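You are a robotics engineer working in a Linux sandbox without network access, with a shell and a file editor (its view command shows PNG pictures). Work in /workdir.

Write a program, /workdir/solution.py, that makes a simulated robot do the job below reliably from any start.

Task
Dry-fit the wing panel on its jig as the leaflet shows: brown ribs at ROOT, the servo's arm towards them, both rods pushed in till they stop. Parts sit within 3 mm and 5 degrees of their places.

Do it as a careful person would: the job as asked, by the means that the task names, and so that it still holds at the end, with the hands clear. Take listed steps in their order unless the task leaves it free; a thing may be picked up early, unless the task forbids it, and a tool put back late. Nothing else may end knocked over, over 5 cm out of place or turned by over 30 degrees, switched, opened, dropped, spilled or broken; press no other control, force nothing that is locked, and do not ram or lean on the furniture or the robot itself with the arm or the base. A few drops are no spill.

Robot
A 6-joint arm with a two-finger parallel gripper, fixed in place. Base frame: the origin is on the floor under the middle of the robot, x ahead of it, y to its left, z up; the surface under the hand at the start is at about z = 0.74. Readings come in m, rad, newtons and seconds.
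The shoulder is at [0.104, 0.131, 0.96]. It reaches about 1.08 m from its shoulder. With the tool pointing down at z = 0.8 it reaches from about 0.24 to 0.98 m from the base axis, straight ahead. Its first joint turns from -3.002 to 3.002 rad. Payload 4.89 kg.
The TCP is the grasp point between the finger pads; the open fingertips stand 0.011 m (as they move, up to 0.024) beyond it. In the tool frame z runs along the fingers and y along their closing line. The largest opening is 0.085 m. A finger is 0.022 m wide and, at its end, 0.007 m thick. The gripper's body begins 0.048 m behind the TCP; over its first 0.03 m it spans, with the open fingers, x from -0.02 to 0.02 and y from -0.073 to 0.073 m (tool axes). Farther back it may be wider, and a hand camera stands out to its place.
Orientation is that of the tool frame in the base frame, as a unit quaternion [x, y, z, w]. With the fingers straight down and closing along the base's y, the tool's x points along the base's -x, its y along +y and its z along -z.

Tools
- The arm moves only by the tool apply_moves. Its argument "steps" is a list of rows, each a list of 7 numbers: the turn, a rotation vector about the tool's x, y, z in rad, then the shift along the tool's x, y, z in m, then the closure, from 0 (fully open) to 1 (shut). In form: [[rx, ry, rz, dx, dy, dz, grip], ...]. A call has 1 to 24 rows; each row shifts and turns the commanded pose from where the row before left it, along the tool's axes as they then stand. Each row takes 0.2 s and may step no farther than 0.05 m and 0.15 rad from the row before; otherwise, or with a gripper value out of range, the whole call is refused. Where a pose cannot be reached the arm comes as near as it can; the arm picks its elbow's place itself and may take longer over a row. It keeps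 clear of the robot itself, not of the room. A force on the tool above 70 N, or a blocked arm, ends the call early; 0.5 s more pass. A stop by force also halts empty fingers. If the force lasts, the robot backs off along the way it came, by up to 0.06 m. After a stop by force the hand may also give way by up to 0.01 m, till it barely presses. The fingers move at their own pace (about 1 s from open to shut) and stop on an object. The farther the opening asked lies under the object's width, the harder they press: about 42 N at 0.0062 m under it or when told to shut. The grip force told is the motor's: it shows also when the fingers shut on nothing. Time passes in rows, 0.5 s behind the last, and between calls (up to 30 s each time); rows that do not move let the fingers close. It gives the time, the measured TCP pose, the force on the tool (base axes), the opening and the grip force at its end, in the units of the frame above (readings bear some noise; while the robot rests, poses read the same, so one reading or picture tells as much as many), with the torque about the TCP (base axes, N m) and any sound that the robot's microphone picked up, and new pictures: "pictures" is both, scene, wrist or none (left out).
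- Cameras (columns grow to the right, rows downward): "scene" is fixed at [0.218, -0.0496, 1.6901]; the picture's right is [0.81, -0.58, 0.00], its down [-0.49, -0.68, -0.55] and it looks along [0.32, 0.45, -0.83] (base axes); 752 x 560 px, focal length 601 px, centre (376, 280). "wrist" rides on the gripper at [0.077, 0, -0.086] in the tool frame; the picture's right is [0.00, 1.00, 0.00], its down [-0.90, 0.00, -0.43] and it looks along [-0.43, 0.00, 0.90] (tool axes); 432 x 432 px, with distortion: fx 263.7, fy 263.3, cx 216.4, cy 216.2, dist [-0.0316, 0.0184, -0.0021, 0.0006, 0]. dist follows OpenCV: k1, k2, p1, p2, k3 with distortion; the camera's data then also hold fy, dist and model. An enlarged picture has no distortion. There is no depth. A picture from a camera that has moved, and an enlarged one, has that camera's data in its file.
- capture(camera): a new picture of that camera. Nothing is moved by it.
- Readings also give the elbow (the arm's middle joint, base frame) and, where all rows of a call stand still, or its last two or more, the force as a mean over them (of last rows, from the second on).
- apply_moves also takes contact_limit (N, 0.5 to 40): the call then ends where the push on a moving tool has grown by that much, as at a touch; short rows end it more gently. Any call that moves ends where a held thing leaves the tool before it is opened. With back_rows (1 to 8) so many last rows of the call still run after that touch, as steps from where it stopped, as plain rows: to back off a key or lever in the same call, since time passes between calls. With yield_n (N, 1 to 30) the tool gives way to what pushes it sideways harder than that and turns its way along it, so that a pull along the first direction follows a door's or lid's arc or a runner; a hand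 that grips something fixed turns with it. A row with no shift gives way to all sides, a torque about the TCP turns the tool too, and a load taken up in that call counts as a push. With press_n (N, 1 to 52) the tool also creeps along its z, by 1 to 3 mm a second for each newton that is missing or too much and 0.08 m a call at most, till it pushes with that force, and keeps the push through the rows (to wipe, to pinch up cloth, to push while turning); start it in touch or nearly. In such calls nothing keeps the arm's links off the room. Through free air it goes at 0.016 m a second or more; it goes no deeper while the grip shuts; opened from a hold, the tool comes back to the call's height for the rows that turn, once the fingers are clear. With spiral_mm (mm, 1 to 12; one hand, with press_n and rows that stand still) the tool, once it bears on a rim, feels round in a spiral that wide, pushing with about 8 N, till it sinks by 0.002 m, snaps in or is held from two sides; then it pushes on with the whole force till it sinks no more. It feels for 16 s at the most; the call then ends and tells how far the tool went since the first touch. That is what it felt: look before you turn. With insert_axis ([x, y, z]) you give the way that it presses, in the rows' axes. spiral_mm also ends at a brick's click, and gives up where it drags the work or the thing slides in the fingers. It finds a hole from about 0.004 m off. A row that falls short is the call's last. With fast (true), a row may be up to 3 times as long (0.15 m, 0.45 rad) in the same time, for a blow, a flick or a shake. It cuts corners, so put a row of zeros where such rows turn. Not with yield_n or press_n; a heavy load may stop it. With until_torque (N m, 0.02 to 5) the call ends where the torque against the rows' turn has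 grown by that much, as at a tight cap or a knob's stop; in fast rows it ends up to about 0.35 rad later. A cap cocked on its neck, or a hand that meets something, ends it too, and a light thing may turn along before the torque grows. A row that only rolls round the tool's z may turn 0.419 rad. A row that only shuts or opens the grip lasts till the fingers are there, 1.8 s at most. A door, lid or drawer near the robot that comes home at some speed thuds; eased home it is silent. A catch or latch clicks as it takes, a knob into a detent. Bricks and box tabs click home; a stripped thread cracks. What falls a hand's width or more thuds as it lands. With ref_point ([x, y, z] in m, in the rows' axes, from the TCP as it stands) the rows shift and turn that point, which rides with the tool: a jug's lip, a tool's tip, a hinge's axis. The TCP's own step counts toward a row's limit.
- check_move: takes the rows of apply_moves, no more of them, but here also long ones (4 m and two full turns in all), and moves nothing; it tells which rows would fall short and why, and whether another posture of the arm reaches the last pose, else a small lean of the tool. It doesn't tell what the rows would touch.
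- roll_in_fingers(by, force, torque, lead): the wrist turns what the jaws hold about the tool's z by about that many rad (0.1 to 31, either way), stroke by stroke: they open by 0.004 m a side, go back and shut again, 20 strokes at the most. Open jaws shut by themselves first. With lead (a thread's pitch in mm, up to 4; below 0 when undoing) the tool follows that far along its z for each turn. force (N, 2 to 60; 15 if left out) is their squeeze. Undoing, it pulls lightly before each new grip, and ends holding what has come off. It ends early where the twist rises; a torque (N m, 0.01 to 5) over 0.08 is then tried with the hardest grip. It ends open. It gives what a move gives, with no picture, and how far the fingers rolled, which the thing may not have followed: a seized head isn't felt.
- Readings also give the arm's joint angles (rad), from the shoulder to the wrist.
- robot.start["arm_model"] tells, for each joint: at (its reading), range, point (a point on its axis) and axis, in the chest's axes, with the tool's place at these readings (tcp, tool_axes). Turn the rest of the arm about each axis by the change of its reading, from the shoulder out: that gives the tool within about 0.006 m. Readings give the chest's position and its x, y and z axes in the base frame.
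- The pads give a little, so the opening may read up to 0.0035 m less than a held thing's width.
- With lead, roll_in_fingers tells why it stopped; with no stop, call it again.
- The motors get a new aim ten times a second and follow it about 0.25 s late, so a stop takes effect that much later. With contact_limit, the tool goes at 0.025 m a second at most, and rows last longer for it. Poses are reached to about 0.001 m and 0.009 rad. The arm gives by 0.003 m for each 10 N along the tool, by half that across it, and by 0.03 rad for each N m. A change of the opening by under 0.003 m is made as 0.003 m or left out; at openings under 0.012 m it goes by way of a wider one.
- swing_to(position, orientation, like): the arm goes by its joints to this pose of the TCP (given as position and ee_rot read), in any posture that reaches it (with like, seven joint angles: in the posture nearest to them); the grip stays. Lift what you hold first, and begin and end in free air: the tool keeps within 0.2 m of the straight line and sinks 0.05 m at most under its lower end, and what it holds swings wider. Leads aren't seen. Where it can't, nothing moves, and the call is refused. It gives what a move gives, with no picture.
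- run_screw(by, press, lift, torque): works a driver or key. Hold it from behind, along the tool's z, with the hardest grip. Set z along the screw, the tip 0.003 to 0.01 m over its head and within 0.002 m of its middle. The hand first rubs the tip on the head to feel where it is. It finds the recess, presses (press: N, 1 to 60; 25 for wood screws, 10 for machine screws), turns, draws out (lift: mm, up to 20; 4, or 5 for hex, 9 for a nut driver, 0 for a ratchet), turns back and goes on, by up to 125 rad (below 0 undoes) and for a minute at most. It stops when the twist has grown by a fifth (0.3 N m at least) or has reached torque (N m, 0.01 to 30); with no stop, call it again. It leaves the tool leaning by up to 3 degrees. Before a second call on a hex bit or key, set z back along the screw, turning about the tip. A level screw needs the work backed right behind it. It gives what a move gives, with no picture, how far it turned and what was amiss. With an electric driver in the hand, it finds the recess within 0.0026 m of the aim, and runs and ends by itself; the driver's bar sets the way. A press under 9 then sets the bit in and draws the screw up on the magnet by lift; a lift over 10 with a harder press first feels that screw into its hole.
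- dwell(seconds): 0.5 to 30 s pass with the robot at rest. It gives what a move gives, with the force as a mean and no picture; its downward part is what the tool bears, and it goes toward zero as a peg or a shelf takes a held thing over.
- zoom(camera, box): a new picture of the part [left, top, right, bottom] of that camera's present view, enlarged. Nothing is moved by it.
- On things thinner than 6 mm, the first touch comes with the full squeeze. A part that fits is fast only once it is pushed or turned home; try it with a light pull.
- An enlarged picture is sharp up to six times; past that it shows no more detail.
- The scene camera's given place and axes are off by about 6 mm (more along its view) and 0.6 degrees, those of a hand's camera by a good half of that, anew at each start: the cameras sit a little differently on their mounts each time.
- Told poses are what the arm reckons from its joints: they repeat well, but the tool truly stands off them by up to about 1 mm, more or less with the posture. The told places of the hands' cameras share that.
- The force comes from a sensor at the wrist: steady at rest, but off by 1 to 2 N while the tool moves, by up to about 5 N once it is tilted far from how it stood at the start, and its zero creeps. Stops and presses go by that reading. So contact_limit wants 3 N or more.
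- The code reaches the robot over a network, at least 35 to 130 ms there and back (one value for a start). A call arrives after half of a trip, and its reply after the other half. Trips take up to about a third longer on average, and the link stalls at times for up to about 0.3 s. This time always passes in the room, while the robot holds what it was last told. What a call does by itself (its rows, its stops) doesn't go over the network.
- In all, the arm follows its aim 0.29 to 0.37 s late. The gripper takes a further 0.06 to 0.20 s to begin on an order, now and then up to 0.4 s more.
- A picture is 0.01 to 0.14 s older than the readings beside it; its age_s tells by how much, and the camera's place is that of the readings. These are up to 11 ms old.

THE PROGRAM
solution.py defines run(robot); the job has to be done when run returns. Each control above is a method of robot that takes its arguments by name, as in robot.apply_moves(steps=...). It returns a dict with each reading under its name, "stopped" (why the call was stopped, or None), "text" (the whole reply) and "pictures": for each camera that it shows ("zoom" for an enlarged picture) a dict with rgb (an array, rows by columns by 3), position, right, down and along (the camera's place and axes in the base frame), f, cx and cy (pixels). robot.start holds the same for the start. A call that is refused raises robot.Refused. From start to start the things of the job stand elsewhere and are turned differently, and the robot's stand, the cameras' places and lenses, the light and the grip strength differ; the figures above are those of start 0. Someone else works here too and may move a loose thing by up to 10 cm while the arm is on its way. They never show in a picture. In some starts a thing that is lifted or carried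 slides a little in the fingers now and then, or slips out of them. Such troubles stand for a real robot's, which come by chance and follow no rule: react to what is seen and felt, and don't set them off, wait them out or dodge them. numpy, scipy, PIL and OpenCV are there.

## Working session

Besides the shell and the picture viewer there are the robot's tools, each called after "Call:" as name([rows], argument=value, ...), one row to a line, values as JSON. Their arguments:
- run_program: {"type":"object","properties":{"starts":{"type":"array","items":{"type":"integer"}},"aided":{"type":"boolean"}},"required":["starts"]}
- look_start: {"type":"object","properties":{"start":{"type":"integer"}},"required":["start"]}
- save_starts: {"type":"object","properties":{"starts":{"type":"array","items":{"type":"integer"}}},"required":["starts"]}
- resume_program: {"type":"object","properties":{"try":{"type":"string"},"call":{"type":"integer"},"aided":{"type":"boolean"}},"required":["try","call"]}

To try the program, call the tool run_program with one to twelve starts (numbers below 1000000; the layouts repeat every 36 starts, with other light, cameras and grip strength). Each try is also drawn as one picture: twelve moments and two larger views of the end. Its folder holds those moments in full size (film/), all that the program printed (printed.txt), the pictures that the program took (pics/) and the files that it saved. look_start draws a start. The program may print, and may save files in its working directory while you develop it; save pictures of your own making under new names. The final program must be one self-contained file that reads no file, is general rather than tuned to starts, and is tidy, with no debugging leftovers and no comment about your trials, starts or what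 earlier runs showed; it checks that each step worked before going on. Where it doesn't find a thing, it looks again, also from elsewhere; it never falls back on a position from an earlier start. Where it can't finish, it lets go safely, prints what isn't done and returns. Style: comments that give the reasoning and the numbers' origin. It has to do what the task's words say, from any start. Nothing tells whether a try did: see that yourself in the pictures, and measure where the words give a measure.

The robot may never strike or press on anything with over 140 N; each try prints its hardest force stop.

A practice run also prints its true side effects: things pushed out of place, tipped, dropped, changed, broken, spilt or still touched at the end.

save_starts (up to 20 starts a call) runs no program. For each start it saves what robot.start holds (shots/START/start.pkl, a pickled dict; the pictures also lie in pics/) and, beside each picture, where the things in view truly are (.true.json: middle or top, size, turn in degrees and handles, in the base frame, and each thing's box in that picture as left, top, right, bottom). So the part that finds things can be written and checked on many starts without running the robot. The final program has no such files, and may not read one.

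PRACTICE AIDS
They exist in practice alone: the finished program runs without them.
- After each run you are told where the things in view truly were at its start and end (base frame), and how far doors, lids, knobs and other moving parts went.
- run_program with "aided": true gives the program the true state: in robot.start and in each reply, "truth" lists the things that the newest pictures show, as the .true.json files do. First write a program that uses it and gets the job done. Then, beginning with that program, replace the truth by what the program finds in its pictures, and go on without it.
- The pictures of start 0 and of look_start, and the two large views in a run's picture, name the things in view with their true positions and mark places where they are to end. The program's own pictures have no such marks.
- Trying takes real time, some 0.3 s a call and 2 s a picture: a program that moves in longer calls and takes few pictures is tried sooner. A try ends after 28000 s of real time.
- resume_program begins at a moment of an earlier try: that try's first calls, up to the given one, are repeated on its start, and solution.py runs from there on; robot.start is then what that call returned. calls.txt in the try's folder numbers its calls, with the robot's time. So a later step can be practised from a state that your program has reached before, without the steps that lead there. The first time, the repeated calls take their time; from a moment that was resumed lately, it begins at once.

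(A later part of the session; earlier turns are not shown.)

```bash
cd /workdir; cat src/00_head.py src/10_shapes.py src/15_kinds.py
```

```text
"""Dry-fit the wing panel on its jig, in the order of the leaflet.

Lengths are in mm and poses are 4 x 4 matrices; metres appear only at the robot's controls.
"""
import collections
import contextlib
import itertools
from dataclasses import dataclass, field

import cv2
import numpy as np
from scipy.spatial.transform import Rotation


class Trouble(Exception):
    """The job can't go on; the message says what was seen or felt."""


class Lost(Trouble):
    """A part is nowhere to be seen."""


class Mishap(Trouble):
    """A step did not work out, but is worth another try."""


# ---------------------------------------------------------------------------------------------
# Poses
# ---------------------------------------------------------------------------------------------

def frame(axes=np.eye(3), origin=(0, 0, 0)):
    pose = np.eye(4)
    pose[:3, :3], pose[:3, 3] = axes, origin
    return pose


def shift(x=0.0, y=0.0, z=0.0):
    return frame(origin=(x, y, z))


def turn(axis, degrees):
    return frame(Rotation.from_euler(axis, degrees, degrees=True).as_matrix())


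def inverse(pose):
    return frame(pose[:3, :3].T, -pose[:3, :3].T @ pose[:3, 3])


def carry(pose, points):
    """The points, given in the pose's own axes, in the axes that the pose is given in."""
    return np.asarray(points, float) @ pose[:3, :3].T + pose[:3, 3]


def to_vector(pose):
    """A pose as six numbers: its shift (mm) and its rotation vector (rad)."""
    return np.r_[pose[:3, 3], Rotation.from_matrix(pose[:3, :3]).as_rotvec()]


def from_vector(vector):
    return frame(Rotation.from_rotvec(vector[3:]).as_matrix(), vector[:3])


def blend(start, end, share):
    return start @ from_vector(share * to_vector(inverse(start) @ end))


def heading(pose):
    """The direction of the pose's x axis seen from above, in degrees."""
    return np.degrees(np.arctan2(pose[1, 0], pose[0, 0]))


def unit(vectors):
    return vectors / np.maximum(np.linalg.norm(vectors, axis=-1, keepdims=True), 1e-9)


def wrap(degrees):
    return (degrees + 180) % 360 - 180


# The tool with its fingers straight down, closing along y, and the camera on the -x side.
DOWN = frame(np.diag([-1.0, 1.0, -1.0]))


# ---------------------------------------------------------------------------------------------
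# Solids
# ---------------------------------------------------------------------------------------------

def box(xs, ys, zs):
    """A cell: eight corners, with x changing slowest and z fastest."""
    return np.array(list(itertools.product(xs, ys, zs)), float)


def slabs(top, bottom, ys):
    """Cells of a plate between two outlines z(x), given as corner lists; it spans ys."""
    cells = []
    breaks = np.unique([x for x, _ in [*top, *bottom]])
    for left, right in zip(breaks, breaks[1:]):
        # Read a hair inside the slab, since an outline may jump at a break.
        cells.append([(x, y, np.interp(inside, *np.transpose(outline)))
                      for x, inside in ((left, left + 1e-6), (right, right - 1e-6))
                      for y in ys for outline in (bottom, top)])
    return list(np.array(cells))


def bar(top, bottom, xs):
    """Cells of a bar along x whose section lies between two outlines z(y)."""
    return [cell.reshape(2, 2, 2, 3).transpose(1, 0, 2, 3).reshape(8, 3)[:, [1, 0, 2]]
            for cell in slabs(top, bottom, xs)]


def notch(middle, width, rim, floor, bevel=(0, 0)):
    """Outline corners of a notch cut from the level rim to the level floor."""
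    half, knee = width / 2, rim + np.sign(floor - rim) * bevel[1]
    side = [(half + bevel[0], rim), (half, knee), (half, floor)]
    return [(middle - x, z) for x, z in side] + [(middle + x, z) for x, z in side[::-1]]


class Solid:
    """A body made of convex six-sided cells, with sample points along its edges."""

    FACES = np.array([(0, 1, 3, 2), (4, 5, 7, 6), (0, 1, 5, 4), (2, 3, 7, 6), (0, 2, 6, 4),
                      (1, 3, 7, 5)])
    EDGES = [(a, a | bit) for a in range(8) for bit in (1, 2, 4) if not a & bit]

    def __init__(self, cells, spacing=3.0, smooth=False):
        self.smooth = smooth            # its facets stand for a round surface
        self.cells = np.array(cells, float)
        self.corners = self.cells.reshape(-1, 3)
        self.low, self.high = self.corners.min(0), self.corners.max(0)
        self.size, self.middle = self.high - self.low, (self.high + self.low) / 2
        self.extremes = box(*zip(self.low, self.high))
        quads = self.cells[:, self.FACES]
        normals = unit(np.cross(quads[:, :, 2] - quads[:, :, 0], quads[:, :, 3] - quads[:, :, 1]))
        outward = quads.mean(2) - self.cells.mean(1)[:, None]
        self.normals = normals * np.sign((normals * outward).sum(-1, keepdims=True))
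        self.offsets = (self.normals * quads.mean(2)).sum(-1)
        self.points, self.tangents = self._edge_samples(spacing)

    def _heights(self, points):
        """Height of each point over each face of each cell."""
        flat = points @ self.normals.reshape(-1, 3).T - self.offsets.ravel()
        return flat.reshape(len(points), len(self.cells), 6)

    def distance(self, points):
        """Distance from the surface, negative inside (a little short beside edges)."""
        return self._heights(points).max(2).min(1)

    def clearance(self, points, most):
        """The least distance of any of the points, or most if they are all farther off."""
        near = points[((points > self.low - most) & (points < self.high + most)).all(1)]
        return self.distance(near).min(initial=most)

    def core(self):
        """Points well inside the body, spread all over its length."""
        points = self.middle + (self.points - self.middle) * (0.97, 0.4, 0.85)
        return points[self.distance(points) < 0]

    def filling(self):
        """Points spread evenly through the body."""
        points = np.random.default_rng(0).uniform(self.low, self.high, (4000, 3))
        return points[self.distance(points) < 0]

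    def blocks(self, points, eye, margin=0):
        """Whether the body, grown by the margin, stands between each point and the eye."""
        start = self._heights(points) - margin
        rate = self._heights(eye[None]) - margin - start
        crossing = -start / np.where(np.abs(rate) < 1e-9, 1e-9, rate)
        enter = np.where(rate <= -1e-9, crossing, 0).max(2)
        leave = np.where(rate > -1e-9, crossing, 1).min(2)
        return (np.maximum(enter, 0) < np.minimum(leave, 1)).any(1)

    def _edge_samples(self, spacing):
        """Points a hair outside the body's creases; seams between cells are left out."""
        points, tangents = [], []
        for cell, (a, b) in itertools.product(self.cells, self.EDGES):
            length = np.linalg.norm(cell[b] - cell[a])
            if length > 0.9:
                count = int(np.ceil(min(length / spacing + 1, length / 1.2)))
                shares = (np.arange(count) + 0.5) / count
                points.extend(cell[a] + np.outer(shares, cell[b] - cell[a]))
                tangents.extend([(cell[b] - cell[a]) / length] * count)
        _, first = np.unique(np.round(points, 2) + 0.0, axis=0, return_index=True)
        points, tangents = np.array(points)[first], np.array(tangents)[first]
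        # On a flat face just half of a small ring round the point is free of material.
        across = unit(np.cross(tangents, (0.31, 0.52, 0.79)))
        ring = [np.cos(a) * across + np.sin(a) * np.cross(tangents, across)
                for a in np.arange(32) * np.pi / 16]
        free = np.array([self.distance(points + 0.02 * way) > 0 for way in ring])
        crease = (free.sum(0) != 16) & free.any(0)
        outward = unit((free[..., None] * ring).sum(0))
        return (points + 0.02 * outward)[crease], tangents[crease]


# ---------------------------------------------------------------------------------------------
# The kit, as measured in close pictures of it
# ---------------------------------------------------------------------------------------------
# The jig's axes: x from the leading to the trailing edge, y from ROOT to TIP, z up from the
# middle of its top. Every part has its length along x, is gripped across y, and stands on z = 0.

BOARD = (200, 360, 18)
STATIONS = np.arange(-154, 155, 44)             # y of the ribs, ROOT first
SPAR_LINES = (-32, 28)                          # x of the two spars
LEADING_LINE, TRAILING_LINE = -77, 77.5         # x of the edge strips' middles
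STRIP_END = 164                                 # half the length of spars and strips
TOP_SPAR_FLOORS = (21.2, 16)                    # z of the ribs' two top notches
ROD_HOLES = ((-18, 13), (45, 9.5))              # x and z of the brown ribs' holes
ROD_LENGTH = 130
SLOT_BEVEL = (1.2, 2)
RIB_BOTTOM = [(-75, 0), *notch(-32, 4.5, 0, 7.2, SLOT_BEVEL), *notch(28, 4.5, 0, 7.2, SLOT_BEVEL),
              (76, 0)]
RIB_TOP = [(-75, 13.5), (-71.5, 16), (-60, 21.5), (-45, 26), (-36.4, 27), (-35.3, 25),
           (-35.3, 21.2), (-28.7, 21.2), (-28.7, 26), (-27.6, 28), (-4, 27), (23.6, 22.8),
           (24.7, 20.8), (24.7, 16), (31.3, 16), (31.3, 19), (32.4, 21), (56, 16), (76, 10)]
PLATE_TOP = [(-75, 18), (-71, 27), (-62, 33), (-44, 36), (36, 36), (62, 32), (72, 25), (76, 16)]


def slotted_spar_solid():
    cuts = sorted([(y, 4.5, 14, 6.8, SLOT_BEVEL) for y in STATIONS] + [(0, 14.6, 14, 10, (0.9, 2))])
    top = [(-STRIP_END, 14), *[corner for cut in cuts for corner in notch(*cut)], (STRIP_END, 14)]
    return Solid(slabs(top, [(-STRIP_END, 0), (STRIP_END, 0)], (-2, 2)), 5)


def edge_strip_solid(back, front):
    """A strip from two sections: the whole back, and the front that is notched for the ribs."""
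    def piece(top, xs):
        return bar(top, [(top[0][0], 0), (top[-1][0], 0)], xs)
    ends = np.sort(np.r_[-STRIP_END, STATIONS - 2.6, STATIONS + 2.6, STRIP_END]).reshape(-1, 2)
    return Solid(piece(back, (-STRIP_END, STRIP_END)) + [c for xs in ends for c in piece(front, xs)], 5)


def tray_solid():
    cells = [box((-27.7, 27.7), (-15.5, 15.5), (0, 3)), box((-32, -27.7), (-7, 7), (0, 3)),
             box((27.7, 32), (-7, 7), (0, 3))]
    for sx, sy in itertools.product((-1, 1), repeat=2):
        cells += [box((15.3 * sx, 18.3 * sx), (6.3 * sy, 12.3 * sy), (3, 8.5)),
                  box((11.8 * sx, 17.8 * sx), (12.3 * sy, 15.3 * sy), (3, 8.5))]
    return Solid(cells)


def servo_solid():
    """The case, its label, and the arm that stands up beside its +x face."""
    arm = [(x, 4 + side * half, z) for x in (13.6, 15.6) for side in (-1, 1)
           for half, z in ((3, 4), (2, 26.5))]
    return Solid([box((-12, 12), (-15, 15), (0, 11)), box((-9.6, 9.6), (-9, 9), (11, 11.05)), arm], 2)


def rod_solid(diameter):
    """A rod as a bar of 14 sides."""
    angles = np.linspace(np.pi, 0, 8) * 0.998 + 0.003
    top = np.c_[np.cos(angles), 1 + np.sin(angles)] * diameter / 2
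    bottom = np.c_[top[:, 0], diameter - top[:, 1]]
    return Solid(bar(top, bottom, (-ROD_LENGTH / 2, ROD_LENGTH / 2)), 3, smooth=True)


def jig_solid():
    """The board with its guide pegs: a pair on each strip at y = +-88, and a stop at each end."""
    cells = [box((-BOARD[0] / 2, BOARD[0] / 2), (-BOARD[1] / 2, BOARD[1] / 2), (-BOARD[2], 0))]
    for x, width in ((LEADING_LINE, 14), (SPAR_LINES[0], 4), (SPAR_LINES[1], 4), (TRAILING_LINE, 13)):
        for sx, sy in itertools.product((-1, 1), repeat=2):
            face = x + sx * (width / 2 + 0.4)
            cells.append(box((face, face + 3.8 * sx), (81 * sy, 95 * sy), (0, 6)))
        cells += [box((x - 4, x + 4), (164.4 * sy, 168.4 * sy), (0, 8)) for sy in (-1, 1)]
    return Solid(cells)


def printed_lines():
    """Points and directions along the parts' outlines that are printed on the jig."""
    long_lines = np.array([-84, -70.2, -33.85, -30.15, 26.15, 29.85, 71.15, 84])
    cross_lines = np.r_[STATIONS - 1.88, STATIONS + 1.88]
    samples = [(x, y, 0, 0, 1, 0) for x in long_lines for y in np.arange(-160, 161, 4)
               if np.abs(cross_lines - y).min() > 3]
    samples += [(x, y, 0, 1, 0, 0) for y in cross_lines for x in np.arange(-66, 68, 4)
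                if np.abs(long_lines - x).min() > 3]
    return np.hsplit(np.array(samples, float), 2)


JIG, JIG_LINES = jig_solid(), printed_lines()
BARE_BOARD = Solid(JIG.cells[:1], 8)


# A colour is three logarithms: red over green, blue over green, and brightness, each against the
# jig's white. A thing's colours are a path from its lit faces to its shaded ones.
WHITE = [(0, 0, 0.2), (0, -0.03, -0.7)]
FIXTURE = [(-0.03, 0.09, -0.9), (-0.05, 0.05, -1.9)]
SERVO_CASE = [(-0.03, 0, -2.2), (0.03, 0, -1.2)]
SERVO_LABEL = [(1.05, -0.2, -1.45), (1.25, -0.2, -0.9), (0.75, 0, -0.5), (0.3, 0.08, -0.25)]


# The rods' holder: its plate, the rods' distance in it, and their undersides' height.
CRADLE, CRADLE_PITCH, CRADLE_SEAT = (120, 50), 34, 20
QUARTER_TURNS = [frame(axes) for axes in Rotation.create_group("O").as_matrix()]


@dataclass(eq=False)
class Kind:
    """A kind of part."""
    name: str
    solid: Solid
    colours: list
    places: list                    # its poses on the jig
    entry: float                    # how far over its place it can first touch something
    depths: tuple                   # how far the fingertips go down past its top, best first
    stations: tuple = (0,)          # where along it the fingers may hold
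    sides: tuple = ()               # the turns that lay it on another side than its foot
    symmetric: bool = False         # whether it is the same end for end
    face: tuple = ()                # paler colours that it shows with its side to the lamp

    def __post_init__(self):
        core = self.solid.core()
        self.pieces = np.array_split(core[np.argsort(core[:, 0])], 1 + int(self.solid.size[0] / 100))

    def colours_at(self, pose):
        return self.colours if pose[2, 2] > 0.9 else [*self.face, *self.colours]

    def patches(self, pose):
        """Pairs of points and of the colours that they have to show at that pose."""
        return [(carry(pose, piece), self.colours_at(pose)) for piece in self.pieces]

    def paint(self, pose, points, tints):
        """How near the tints, a row for each of its points, lie to its colours there."""
        return likeness(tints, self.colours_at(pose))

    @property
    def white(self):
        """Whether it has white on it, which hardly shows against the jig."""
        return self.colours is WHITE

    @property
    def rod(self):
        return self.solid.smooth

    @property
    def leanings(self):
        """Turns at which it may lean on something."""
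        rolls = [turn("x", side * degrees) for side in (-1, 1) for degrees in (30, 60, 120, 150) if self.sides]
        return rolls + [turn("y", degrees) for degrees in (-25, 25) if self.solid.size[0] < 100]

    def laid(self, ground, lies):
        """Its poses with its middle over the ground frame's origin: in each of the lies, and
        each way round that looks much the same from afar."""
        poses = []
        for lie in lies:
            pose = lie @ shift(*-self.solid.middle)
            pose = shift(z=-carry(pose, self.solid.corners)[:, 2].min()) @ pose
            ways = (0, 90, 180, 270) if self.solid.size[0] < 1.5 * self.solid.size[1] else (0, 180)
            ways = (0,) if self.symmetric and abs(lie[2, 2]) > 0.5 else ways
            poses += [ground @ turn("z", way) @ pose for way in ways]
        return poses


class Servo(Kind):
    """A black case with a red label on its top, and a white arm."""

    white = True

    def patches(self, pose):
        """Its glossy walls mirror what stands round it, so only the face that is up tells."""
        axis = np.abs(pose[2, :3]).argmax()
        face = box((-7, 7), (-7, 7), (3, 8))
        face[:, axis] = self.solid.cells[0][-1 if pose[2, axis] > 0 else 0, axis]
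        return [(carry(pose, face), SERVO_LABEL if face[:, 2].min() > 10 else SERVO_CASE),
                (carry(pose, np.linspace((14.6, 4, 16), (14.6, 4, 26), 8)), WHITE)]

    def paint(self, pose, points, tints):
        return np.where(points[:, :1] > 13, likeness(tints, WHITE), likeness(tints, self.colours))


def make_kit():
    """The kinds of parts, in the order in which the leaflet fits them."""
    spanwise = turn("z", -90)
    strip = dict(entry=8, stations=np.arange(-128, 129, 8))
    left, right, over = [turn("x", degrees) for degrees in (90, -90, 180)]
    edge = dict(strip, sides=(left, right, over))
    # Upside down, a rib rocks on its curved top by up to 9 degrees.
    rib = dict(entry=16, depths=(19, 12, 8), stations=np.arange(-50, 51, 5),
               sides=(left, right, over @ turn("y", -5)))
    ribs = [shift(0.1, y) for y in STATIONS]    # the middle of their play between the edge strips
    rib_solid = Solid(slabs(RIB_TOP, RIB_BOTTOM, (-2, 2)))
    leading = edge_strip_solid([(-7, 6), (-5.5, 9.7), (-2, 12.7), (1.4, 14)], [(1.4, 14), (7, 16)])
    trailing = edge_strip_solid([(-6.5, 9), (0.9, 10.4)], [(0.9, 10.4), (6.5, 11.5)])
    kit = [
        Kind("slotted spar", slotted_spar_solid(),
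             [(0.27, -0.41, -0.4), (0.25, -0.45, -1.2), (0.24, -0.2, -0.95)],
             [shift(x) @ spanwise for x in SPAR_LINES],
             depths=(12, 8), sides=(left, over), symmetric=True, **strip),
        Kind("leading edge strip", leading, [(0.1, -0.19, 0.05), (0.09, -0.28, -0.7)],
             [shift(LEADING_LINE) @ spanwise], depths=(14.5,), **edge),
        Kind("trailing edge strip", trailing, WHITE,
             [shift(TRAILING_LINE) @ turn("z", 90)], depths=(9.5,), **edge),
        Kind("servo tray", tray_solid(), [(-0.38, 0.42, -0.45), (-0.5, 0.5, -1.2)],
             [shift(-2, 0, 10)], entry=4, depths=(9, 5, 2.5), sides=(over, left), symmetric=True),
        Servo("servo", servo_solid(), SERVO_CASE + SERVO_LABEL, [shift(-2, 0, 13) @ spanwise],
              entry=5.5, depths=(4.6, 21), stations=(-12, -7, 0, 7, 12),
              sides=(left, right, turn("y", 85), turn("y", -90), turn("y", 149))),
        Kind("brown rib", rib_solid, [(0.26, -0.21, -0.9), (0.37, -0.43, -1.7)],
             ribs[:2], **rib),
        Kind("pale rib", rib_solid, [(0.21, -0.38, -0.35), (0.18, -0.42, -1.1)],
             ribs[2:7], face=[(0.07, -0.18, 0.15)], **rib),
        Kind("tip plate", Solid(slabs(PLATE_TOP, RIB_BOTTOM, (-2, 2))),
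             [(0.28, -0.8, -0.4), (0.33, -1.7, -0.9)], ribs[7:], **rib),
        # A top spar is aimed to end 1 mm short of the tip plate.
        Kind("top spar", Solid([box((-156, 156), (-3, 3), (0, 6))], 5),
             [(0.49, -0.24, -0.4), (0.53, -0.3, -1.1)],
             [shift(x, -5, z) @ spanwise for x, z in zip(SPAR_LINES, TOP_SPAR_FLOORS)],
             depths=(12, 8, 4.8), symmetric=True, **strip),
    ]
    # A rod stops on the first pale rib, which has no holes. It is held 42 mm from its tail,
    # clear of the cradle's posts, which stand 15 to 28 mm from each end.
    middle = STATIONS[2] - 2 - ROD_LENGTH / 2
    rods = (("black rod", 8, [(-0.02, 0.07, -0.7), (-0.02, 0.02, -1.9)]),
            ("steel rod", 6, [(-0.01, 0.02, 0.2), (-0.06, -0.02, -0.9)]))
    for (name, diameter, colours), (x, z) in zip(rods, ROD_HOLES):
        kit.append(Kind(name, rod_solid(diameter), colours,
                        [shift(x, middle, z - diameter / 2) @ spanwise], entry=0,
                        depths=(diameter / 2 + 8, diameter - 0.8), stations=(-23, 0, 23), symmetric=True))
    return kit


@dataclass(eq=False)
class Part:
    """A part as last seen, with the shares of its edges, of its colours and of its ends and
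    notches that showed."""
    kind: Kind
    pose: np.ndarray
    edges: float = 0.0
    colour: float = 0.0
    ends: float = 0.0
    place: np.ndarray = None        # its place on the jig, once it was seen to sit there
    let_in: bool = False            # whether it was last felt to go home
    snags: int = 0                  # how often in a row it could not be taken
    bumps: list = field(default_factory=list)       # where the fingertips stood each time
    searches: int = 0               # how often another was looked for instead

    @property
    def middle(self):
        return carry(self.pose, self.kind.solid.middle)

    @property
    def corners(self):
        return carry(self.pose, self.kind.solid.extremes)

    @property
    def vertices(self):
        return carry(self.pose, self.kind.solid.corners)

    @property
    def bearing(self):
        """A frame at its middle, with x along its length and y level. A slope of under 4 mm from
        end to end is only the scatter of a fit."""
        along = self.pose[:3, 0] if abs(self.pose[2, 0]) < 0.7 else self.pose[:3, 1]
        along = unit(along * (1, 1, abs(along[2]) * self.kind.solid.size[0] > 4))
        across = unit(np.cross((0, 0, 1), along))
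        return frame(np.transpose([along, across, np.cross(along, across)]), self.middle)

    @property
    def axis(self):
        """Points along its middle line."""
        return carry(self.bearing, np.linspace((-0.5, 0, 0), (0.5, 0, 0), 20) * self.kind.solid.size)

    @property
    def lie(self):
        """The quarter turn on which it lies."""
        axes = (inverse(self.bearing) @ self.pose)[:3, :3]
        return max(QUARTER_TURNS, key=lambda quarter: (quarter[:3, :3] * axes).sum())

    @property
    def upright(self):
        return self.pose[2, 2] > 0.9

    @property
    def squared(self):
        """Its pose without tilts of under 12 degrees, which the fingers' pads take out anyway."""
        pose = self.bearing @ self.lie @ shift(*-self.kind.solid.middle)
        return pose if pose[:3, 2] @ self.pose[:3, 2] > np.cos(np.radians(12)) else self.pose

    @property
    def ground(self):
        """Its bearing, lowered to its underside."""
        return self.bearing @ shift(z=carry(inverse(self.bearing), self.vertices)[:, 2].min())

    @property
    def score(self):
        return self.edges * self.colour

    @property
    def sure(self):
        """True parts show 0.3 to 0.8 of their edges (the black servo 0.22 or more) and 0.7 to 1 of
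        their colours."""
        return self.edges > 0.18 and self.colour > 0.5

    def covers(self, other):
        """Whether the other's middle line runs through this part's spot, at about its height."""
        heights = [part.corners[:, 2] for part in (self, other)]
        outline = cv2.convexHull(self.corners[:, :2].astype(np.float32))
        inside = [cv2.pointPolygonTest(outline, point[:2], True) > -2 for point in other.axis]
        return min(map(max, heights)) - max(map(min, heights)) > -6 and np.mean(inside) > 0.4
```

```bash
cd /workdir; cat src/20_hand.py src/30_fit.py
```

```text
# ---------------------------------------------------------------------------------------------
# The hand and its camera
# ---------------------------------------------------------------------------------------------

# The camera's stated mount in the tool's axes: it leans 25.5 degrees towards the fingers.
CAMERA = shift(77, 0, -86) @ turn("y", -25.5) @ turn("z", 90)
FULL_GAP = 85.2
PICTURE_SIZE, FOCAL_LENGTH = 432, 264


def fingertip(gap):
    """How far the fingertips stand beyond the TCP: they swing on links of 57 mm."""
    return 24 - 57 + np.sqrt(57 ** 2 - (gap / 2 - 6) ** 2)


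def gripper_solid(gap):
    """Wrist, body, camera, links and fingers in the tool's axes, a little too large."""
    tip, half = fingertip(gap), gap / 2
    cells = [box((-58, 58), (-58, 58), (-300, -180)), box((-38, 38), (-45, 45), (-180, -62)),
             box((-20, 20), (-60, 60), (-62, -46)), box((62, 100), (-20, 20), (-125, -92))]
    # Cross sections: z, half the width, and y of the inner and the outer face.
    finger = [(tip, 11, half, half + 7), (tip - 34, 11, half, half + 7.5),
              (tip - 38, 11.5, half, half + 17), (tip - 46, 18, half + 2, half + 30),
              (-46, 20, 3, 62 + half / 4)]
    backing = [(tip - 5, 7, half + 6, half + 11), (tip - 10, 7, half + 6, half + 13.5),
               (tip - 36, 7, half + 6, half + 14)]
    for side, levels in itertools.product((-1, 1), (finger, backing)):
        for lower, upper in zip(levels, levels[1:]):
            cells.append([(sx * level[1], side * level[2 + k], level[0])
                          for sx in (-1, 1) for k in (0, 1) for level in (upper, lower)])
    return Solid(cells, 4)


def posture(pose):
    """How many mm the arm could reach beyond this tool pose, and the last joint's angle in
    degrees. The lengths are those of robot.start["arm_model"]."""
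    wrist = pose[:3, 3] - 242 * pose[:3, 2] - (60, 0, 960)
    swing = np.arctan2(wrist[1], wrist[0]) - np.arcsin(127 / max(np.hypot(*wrist[:2]), 127))
    sideways = np.array([-np.sin(swing), np.cos(swing), 0])
    forward = unit(np.cross(pose[:3, 2], sideways))
    spare = 817 - np.linalg.norm(wrist - 100 * forward - 127 * sideways)
    return spare, np.degrees(np.arctan2(forward @ pose[:3, 1], -forward @ pose[:3, 0]))


def reachable(pose, margin=18):
    """The arm stops some 15 mm short of full stretch, and its last joint at 175 degrees."""
    spare, twist = posture(pose)
    return spare > margin and abs(twist) < 168


class Picture:
    """A wrist picture with the camera's geometry. Its hand pose comes from the camera's data,
    which are ten times finer than the pose readings."""

    def __init__(self, data, hand):
        self.owner, self.gap = hand, hand.gap
        self.rgb = hand.evenly_exposed(np.asarray(data["rgb"], np.float32))
        left, _, right = np.linalg.svd(np.transpose([data["right"], data["down"], data["along"]]))
        self.told = frame(left @ right, 1000 * np.asarray(data["position"]))
        self.hand = self.told @ inverse(CAMERA)
        self.focal = np.array([data["f"], data.get("fy", data["f"])])
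        self.centre = np.array([data["cx"], data["cy"]])
        self.distortion = data.get("dist", (0, 0, 0, 0, 0))
        self.limit = np.array(self.rgb.shape[1::-1]) - 3

    @property
    def camera(self):
        return self.told @ self.owner.mount_error

    @property
    def eye(self):
        return self.camera[:3, 3]

    def project(self, points, camera=None):
        local = carry(inverse(self.camera if camera is None else camera), points)
        x, y = np.moveaxis(np.clip(local[..., :2] / np.maximum(local[..., 2:], 1), -1.5, 1.5), -1, 0)
        k1, k2, p1, p2, _ = self.distortion
        r2 = x * x + y * y
        radial = 1 + k1 * r2 + k2 * r2 * r2
        return self.centre + self.focal * np.stack(
            [x * radial + 2 * p1 * x * y + p2 * (r2 + 2 * x * x),
             y * radial + 2 * p2 * x * y + p1 * (r2 + 2 * y * y)], -1)

    def colours(self, pixels):
        """Colours at a two-dimensional array of pixel positions."""
        return cv2.remap(self.rgb, pixels.astype(np.float32), None, cv2.INTER_LINEAR,
                         borderMode=cv2.BORDER_REPLICATE)

    def samples(self, points):
        """The colours of those of the points that it sees."""
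        return self.colours(self.project(points)[None])[0][self.sees(points)]

    def tints(self, points):
        return self.owner.tint(self.colours(self.project(points)[None])[0])

    def sees(self, points, bodies=()):
        """Whether points are in the picture and hidden neither by the gripper nor by bodies,
        which are pairs of a solid and its pose."""
        pixels = self.project(points)
        seen = ((pixels > 2) & (pixels < self.limit)).all(-1)
        for solid, pose in [(self.owner.gripper(self.gap), self.hand), *bodies]:
            back = inverse(pose)
            seen[seen] = ~solid.blocks(carry(back, points[seen]), carry(back, self.eye))
        return seen


class Hand:
    """Moves the tool through poses in the base frame and takes the wrist pictures."""

    def __init__(self, robot):
        self.robot, self.reading = robot, robot.start
        self.mount_error = np.eye(4)
        self.white = None               # the colour that this camera gives the jig
        self.table_tint = None
        self.closure = 0.0
        self.aim = self.pose            # what the robot's commanded pose is believed to be
        self._grippers = {}

    @property
    def pose(self):
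        return frame(Rotation.from_quat(self.reading["ee_rot"]).as_matrix(),
                     1000 * np.asarray(self.reading["position"]))

    @property
    def gap(self):
        return 1000 * self.reading["finger_gap"]

    @property
    def force(self):
        return np.array(self.reading["force"], float)

    def gripper(self, gap):
        gap = round(gap)
        if gap not in self._grippers:
            self._grippers[gap] = gripper_solid(gap)
        return self._grippers[gap]

    def tint(self, rgb):
        """Colours in the terms of the kit's table. The 8 added levels calm the grain in shadows."""
        red, green, blue = np.moveaxis((rgb + 8) / (self.white + 8), -1, 0)
        return np.log(np.stack([red / green, blue / green, (red + green + blue) / 3], -1))

    def evenly_exposed(self, rgb):
        """Each picture sets its own exposure; this undoes that by the table's brightness."""
        if self.table_tint is None:
            return rgb
        tints = self.tint(cv2.resize(rgb, (54, 54), interpolation=cv2.INTER_AREA)) - self.table_tint
        table = np.linalg.norm(tints[..., :2], axis=2) < 0.08
        return rgb / np.float32(np.exp(np.median(tints[table, 2]))) if table.mean() > 0.1 else rgb

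    def _rows(self, poses, stride, swing):
        rows, last = [], self.aim
        for pose in poses:
            whole = to_vector(inverse(last) @ pose)
            count = int(np.ceil(max(np.linalg.norm(whole[:3]) / stride,
                                    np.linalg.norm(whole[3:]) / swing, 1) - 1e-6))
            for k in range(count):
                axes = Rotation.from_rotvec(whole[3:] * k / count).as_matrix()
                rows.append([*(whole[3:] / count).tolist(),
                             *(axes.T @ whole[:3] / count / 1000).tolist(), self.closure])
            last = pose
        return rows

    def move(self, *poses, stride=40, swing=0.14, **options):
        """Goes through the poses, by stride mm and swing rad a row at most, and comes to rest.
        Returns why the robot stopped short, or None."""
        rows = self._rows(poses, stride, swing) + [[0.0] * 6 + [self.closure]]
        for first in range(0, len(rows), 24):
            self.reading = self.robot.apply_moves(steps=rows[first:first + 24], **options)
            if self.reading["stopped"]:
                self.aim = self.pose
                return self.reading["stopped"]
        # Poses are reached to 1 mm and 0.009 rad. More means that the arm fell short, and the
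        # rest is scatter round the commanded pose, which readings therefore correct only in part.
        miss = to_vector(inverse(poses[-1]) @ self.pose)
        short = np.linalg.norm(miss[:3]) > 6 or np.linalg.norm(miss[3:]) > 0.04
        self.aim = blend(poses[-1], self.pose, 1 if short else 0.5)
        return "out of reach" if short else None

    def way(self, target, level, retreat=0):
        """Poses that lead up to the level (a height of the TCP), across and down to the target.
        The way across lies by retreat nearer to the robot, and on it the wrist turns the way
        round that its last joint allows. The corners come twice, so the arm doesn't cut them."""
        start, end = [shift(z=max(level - pose[2, 3], 0)) @ pose for pose in (self.aim, target)]
        twists = [posture(pose)[1] for pose in (start, end)]
        plain = [shift(-retreat) @ pose @ turn("z", -twist) for pose, twist in zip((start, end), twists)]
        across = [blend(*plain, share) @ turn("z", np.interp(share, (0, 1), twists))
                  for share in np.linspace(0, 1, 2 + int(abs(twists[1] - twists[0]) / 50))]
        return [start, *across, end, target]

    def open_to(self, gap):
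        self.closure = float(np.clip(1 - gap / FULL_GAP, 0, 1))
        self.reading = self.robot.apply_moves(steps=[[0.0] * 6 + [self.closure]] * 2)

    def picture(self):
        return Picture(self.robot.capture(camera="wrist")["pictures"]["wrist"], self)

    def scene(self):
        return Picture(self.robot.capture(camera="scene")["pictures"]["scene"], self)

    def enlarged(self, middle, size):
        left, top = np.clip(np.subtract(middle, size / 2), 0, PICTURE_SIZE - size)
        area = [float(v) for v in (left, top, left + size, top + size)]
        return Picture(self.robot.zoom(camera="wrist", box=area)["pictures"]["zoom"], self)


# ---------------------------------------------------------------------------------------------
# Fitting a solid to pictures
# ---------------------------------------------------------------------------------------------

STEP = 0.5                                      # px between the samples of a colour profile


def likeness(tints, colours):
    """How near tints lie to a path of colours, from 0 to 1. Light varies the brightness far more
    than the hue, and strong hues more than weak ones."""
    best = 0
    for start, end in zip(np.float32(colours), np.float32(colours)[1:]):
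        leeway = np.float32((0.06, 0.08, 0.3)) + np.abs(start + end) * np.float32((0.07, 0.07, 0))
        way, off = (end - start) / leeway, (tints - start) / leeway
        off -= np.clip(off @ way / (way @ way), 0, 1)[..., None] * way
        best = np.maximum(best, 1 / (1 + ((off ** 2).sum(-1) / 3) ** 2))
    return best


class Marks:
    """Model points in one picture, and for each the few places across its edge where the
    picture shows an edge (or a printed line): offsets in px, and strengths from 0 to 1."""

    def __init__(self, picture, pose, points, tangents, reach):
        self.picture, self.points = picture, points
        world = carry(pose, points)
        self.pixels = picture.project(world)
        along = picture.project(world + 0.5 * tangents @ pose[:3, :3].T) - self.pixels
        self.normals = unit(along[:, ::-1] * (1, -1))
        # The few edges that cross a part's length are all that fixes it lengthwise.
        self.crossing = np.abs(tangents[:, 0]) < 0.7
        self.reach = reach
        steps = int(np.ceil((reach + 3) / STEP))
        self.grid = np.arange(-steps, steps + 1) * STEP
        line = self.pixels[:, None] + self.grid[:, None] * self.normals[:, None]
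        self.profiles = np.mean([picture.colours(line + k * unit(along)[:, None])
                                 for k in (-1, 0, 1)], 0)
        self.inside = ((line > 0) & (line < picture.limit + 2)).all(-1)

    def shifted(self, values, pixels):
        return np.roll(values, -int(pixels / STEP), 1)

    def keep_peaks(self, response, strength):
        before, after = np.roll(response, 1, 1), np.roll(response, -1, 1)
        peak = (response > before) & (response >= after) & (np.abs(self.grid) <= self.reach)
        between = (before - after) / (2 * np.minimum(before + after - 2 * response, -1e-6))
        strength = strength * peak * self.inside
        best = np.argsort(-strength, 1)[:, :2 + int(self.reach / 3)]
        self.offsets = np.take_along_axis(self.grid + STEP * between, best, 1)
        self.strengths = np.take_along_axis(strength, best, 1)
        return self


def edge_marks(picture, solid, pose, paint, bodies, reach):
    """Marks on the solid's visible edges. They count the more, the better the colours on their
    two sides agree with where the solid is."""
    world = carry(pose, solid.points)
    eye = carry(inverse(pose), picture.eye)
    rays = solid.points - eye
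    sideways = np.cross(unit(rays), solid.tangents)
    seen = np.linalg.norm(sideways, axis=1) > 0.3           # an edge seen end on has no direction
    seen[seen] = picture.sees(world[seen], [*bodies, (solid, pose)])
    points, tangents, sideways = solid.points[seen], solid.tangents[seen], unit(sideways[seen])
    # An edge is part of the outline if the solid lies on just one side of it.
    step = 0.2 if solid.smooth else 0.5
    covered = np.array([solid.blocks(points + side * step * sideways + 0.2 * rays[seen], eye)
                        for side in (-1, 1)])
    used = covered[0] != covered[1] if solid.smooth else np.ones(len(points), bool)
    if used.sum() < 6:
        return None
    marks = Marks(picture, pose, points[used], tangents[used], reach)
    towards = picture.project(carry(pose, (points + sideways)[used])) - marks.pixels
    covered = np.where((towards * marks.normals).sum(1) > 0, covered[:, used], covered[::-1, used])
    marks.outline = covered[0] != covered[1]

    change = np.linalg.norm(marks.shifted(marks.profiles, 1) - marks.shifted(marks.profiles, -1), axis=2)
    # Contrast, with a floor that keeps the grain in dark places from counting.
    contrast = change / (np.linalg.norm(marks.profiles, axis=2) + 60)
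    strength = contrast ** 2 / (contrast ** 2 + 0.07 ** 2)
    if paint:
        alike = paint(pose, marks.points, picture.owner.tint(marks.profiles))
        sides = [np.maximum(marks.shifted(alike, 1.5 * side), marks.shifted(alike, 2.5 * side))
                 for side in (-1, 1)]
        inner = np.where(covered[0][:, None], sides[0], sides[1])
        outer = np.where(covered[0][:, None], sides[1], sides[0])
        strength *= np.where(marks.outline[:, None], (0.1 + 0.9 * inner) * (1 - 0.5 * outer),
                             0.05 + 0.45 * np.minimum(*sides))
    return marks.keep_peaks(change, strength)


def line_marks(picture, pose, bodies, reach):
    """Marks on the thin dark lines that are printed on the jig."""
    points, tangents = JIG_LINES
    seen = picture.sees(carry(pose, points + (0, 0, 0.05)), [*bodies, (JIG, pose)])
    if seen.sum() < 6:
        return None
    marks = Marks(picture, pose, points[seen], tangents[seen], reach)
    red = marks.profiles[..., 0] + 10                       # blue ink is darkest in the red
    before, after = marks.shifted(red, -2), marks.shifted(red, 2)
    depth = np.maximum(1 - red / np.minimum(before, after), 0)
    marks.outline = np.ones(seen.sum(), bool)
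    return marks.keep_peaks(before + after - 2 * red, depth ** 2 / (depth ** 2 + 0.04 ** 2))


@dataclass
class Evidence:
    """How well a model's points lie on the edges in the pictures."""
    share: float = 0.0              # of all points, weighted
    crossing: float = 0.0           # of those on its ends and notches
    count: int = 0

    @property
    def surplus(self):
        """How many more points lie on an edge than would by chance (about 15 in 100)."""
        return (self.share - 0.15) * self.count


def solve(marks, project, sigmas, start, tries):
    """The small change (a vector, with prior spread sigmas about zero) that lays the points on
    their marks, and the evidence for it.

    project(marks, change) gives the points' pixels; the marks were taken at the change start."""
    def across(change):
        return np.concatenate([((project(m, change) - m.pixels) * m.normals).sum(1) for m in marks])

    slopes = np.transpose([across(start + 0.01 * step) / 0.01 for step in np.diag(sigmas)])
    offsets = np.concatenate([m.offsets for m in marks]) + (slopes @ (start / sigmas))[:, None]
    strengths = np.concatenate([m.strengths for m in marks])
    crossing = np.concatenate([m.crossing for m in marks])
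    # Crossing edges weigh more, up to half of the whole.
    weights = np.where(crossing, np.clip((~crossing).sum() / max(crossing.sum(), 1), 1, 5), 1)
    weights *= np.where(np.concatenate([m.outline for m in marks]), 1, 0.5)

    def support(changes, blur):
        misses = offsets - (changes @ slopes.T)[..., None]
        return strengths * np.exp(-0.5 * (misses / blur) ** 2)

    def settle(change, blur):
        for blur in np.geomspace(blur, 0.5, 8):
            pull = support(change, blur)
            total = pull.sum(1)
            targets = (pull * offsets).sum(1) / (total + 1e-9)
            # Neighbouring marks share their errors, so each counts as if good to 2 px only.
            trust = weights * total / (total + 0.15) * np.minimum(strengths.max(1) * 2, 1) / (1.5 + blur) ** 2
            change = np.linalg.solve(slopes.T @ (slopes * trust[:, None]) + np.eye(len(sigmas)),
                                     slopes.T @ (trust * targets))
        return change

    def share(change):
        return support(change, 0.8).max(1) @ weights / weights.sum()

    def best_of(guesses, blur, count):
        rough = support(guesses, blur).max(2) @ weights
        return [settle(guess, blur) for guess in guesses[np.argsort(-rough)[:count]]]

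    def merit(change):
        return share(change) * (1 - 0.004 * change @ change)

    blur = max(marks[0].reach / 4, 0.8)
    best = settle(start / sigmas, blur)
    if tries:
        draws = np.random.default_rng(0).normal(size=(200, len(sigmas)))
        best = max([best, *best_of(draws, blur, tries)], key=merit)
        # Long edges leave the first coordinate open, so that one is scanned by itself.
        scan = np.array([[first, *best[1:]] for first in np.linspace(-3, 3, 41)])
        best = max([best, *best_of(scan, 1, 2)], key=merit)
    found = support(best, 0.8).max(1)
    return best * sigmas, Evidence(share(best), found @ crossing / max(crossing.sum(), 1), len(found))


def fit(solid, paint, pose, pictures, spread, bodies=(), tries=3):
    """The solid's pose refined in the pictures, and the evidence for it.
    spread: how far it may be off, along (mm) and about (degrees) its own axes."""
    sigmas = np.r_[spread[:3], np.radians(spread[3:])]
    middle = shift(*solid.middle)

    def moved(change):
        return pose @ middle @ from_vector(change) @ inverse(middle)

    def project(marks, change):
        return marks.picture.project(carry(moved(change), marks.points))

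    # The first search covers twice the spread, as the nearest picture shows it.
    scale = max(p.focal[0] / np.linalg.norm(p.eye - carry(pose, solid.middle)) for p in pictures)
    stray = max(*sigmas[:3], *(sigmas[4:] * solid.size[0] / 3))
    change = np.zeros(6)
    for reach, count in ((np.clip(2 * scale * stray, 3, 20), tries), (3, 0)):
        marks = [edge_marks(p, solid, moved(change), paint, bodies, reach) for p in pictures]
        marks = [m for m in marks if m]
        if not marks:
            return pose, Evidence()
        change, evidence = solve(marks, project, sigmas, change, count)
    return moved(change), evidence
```

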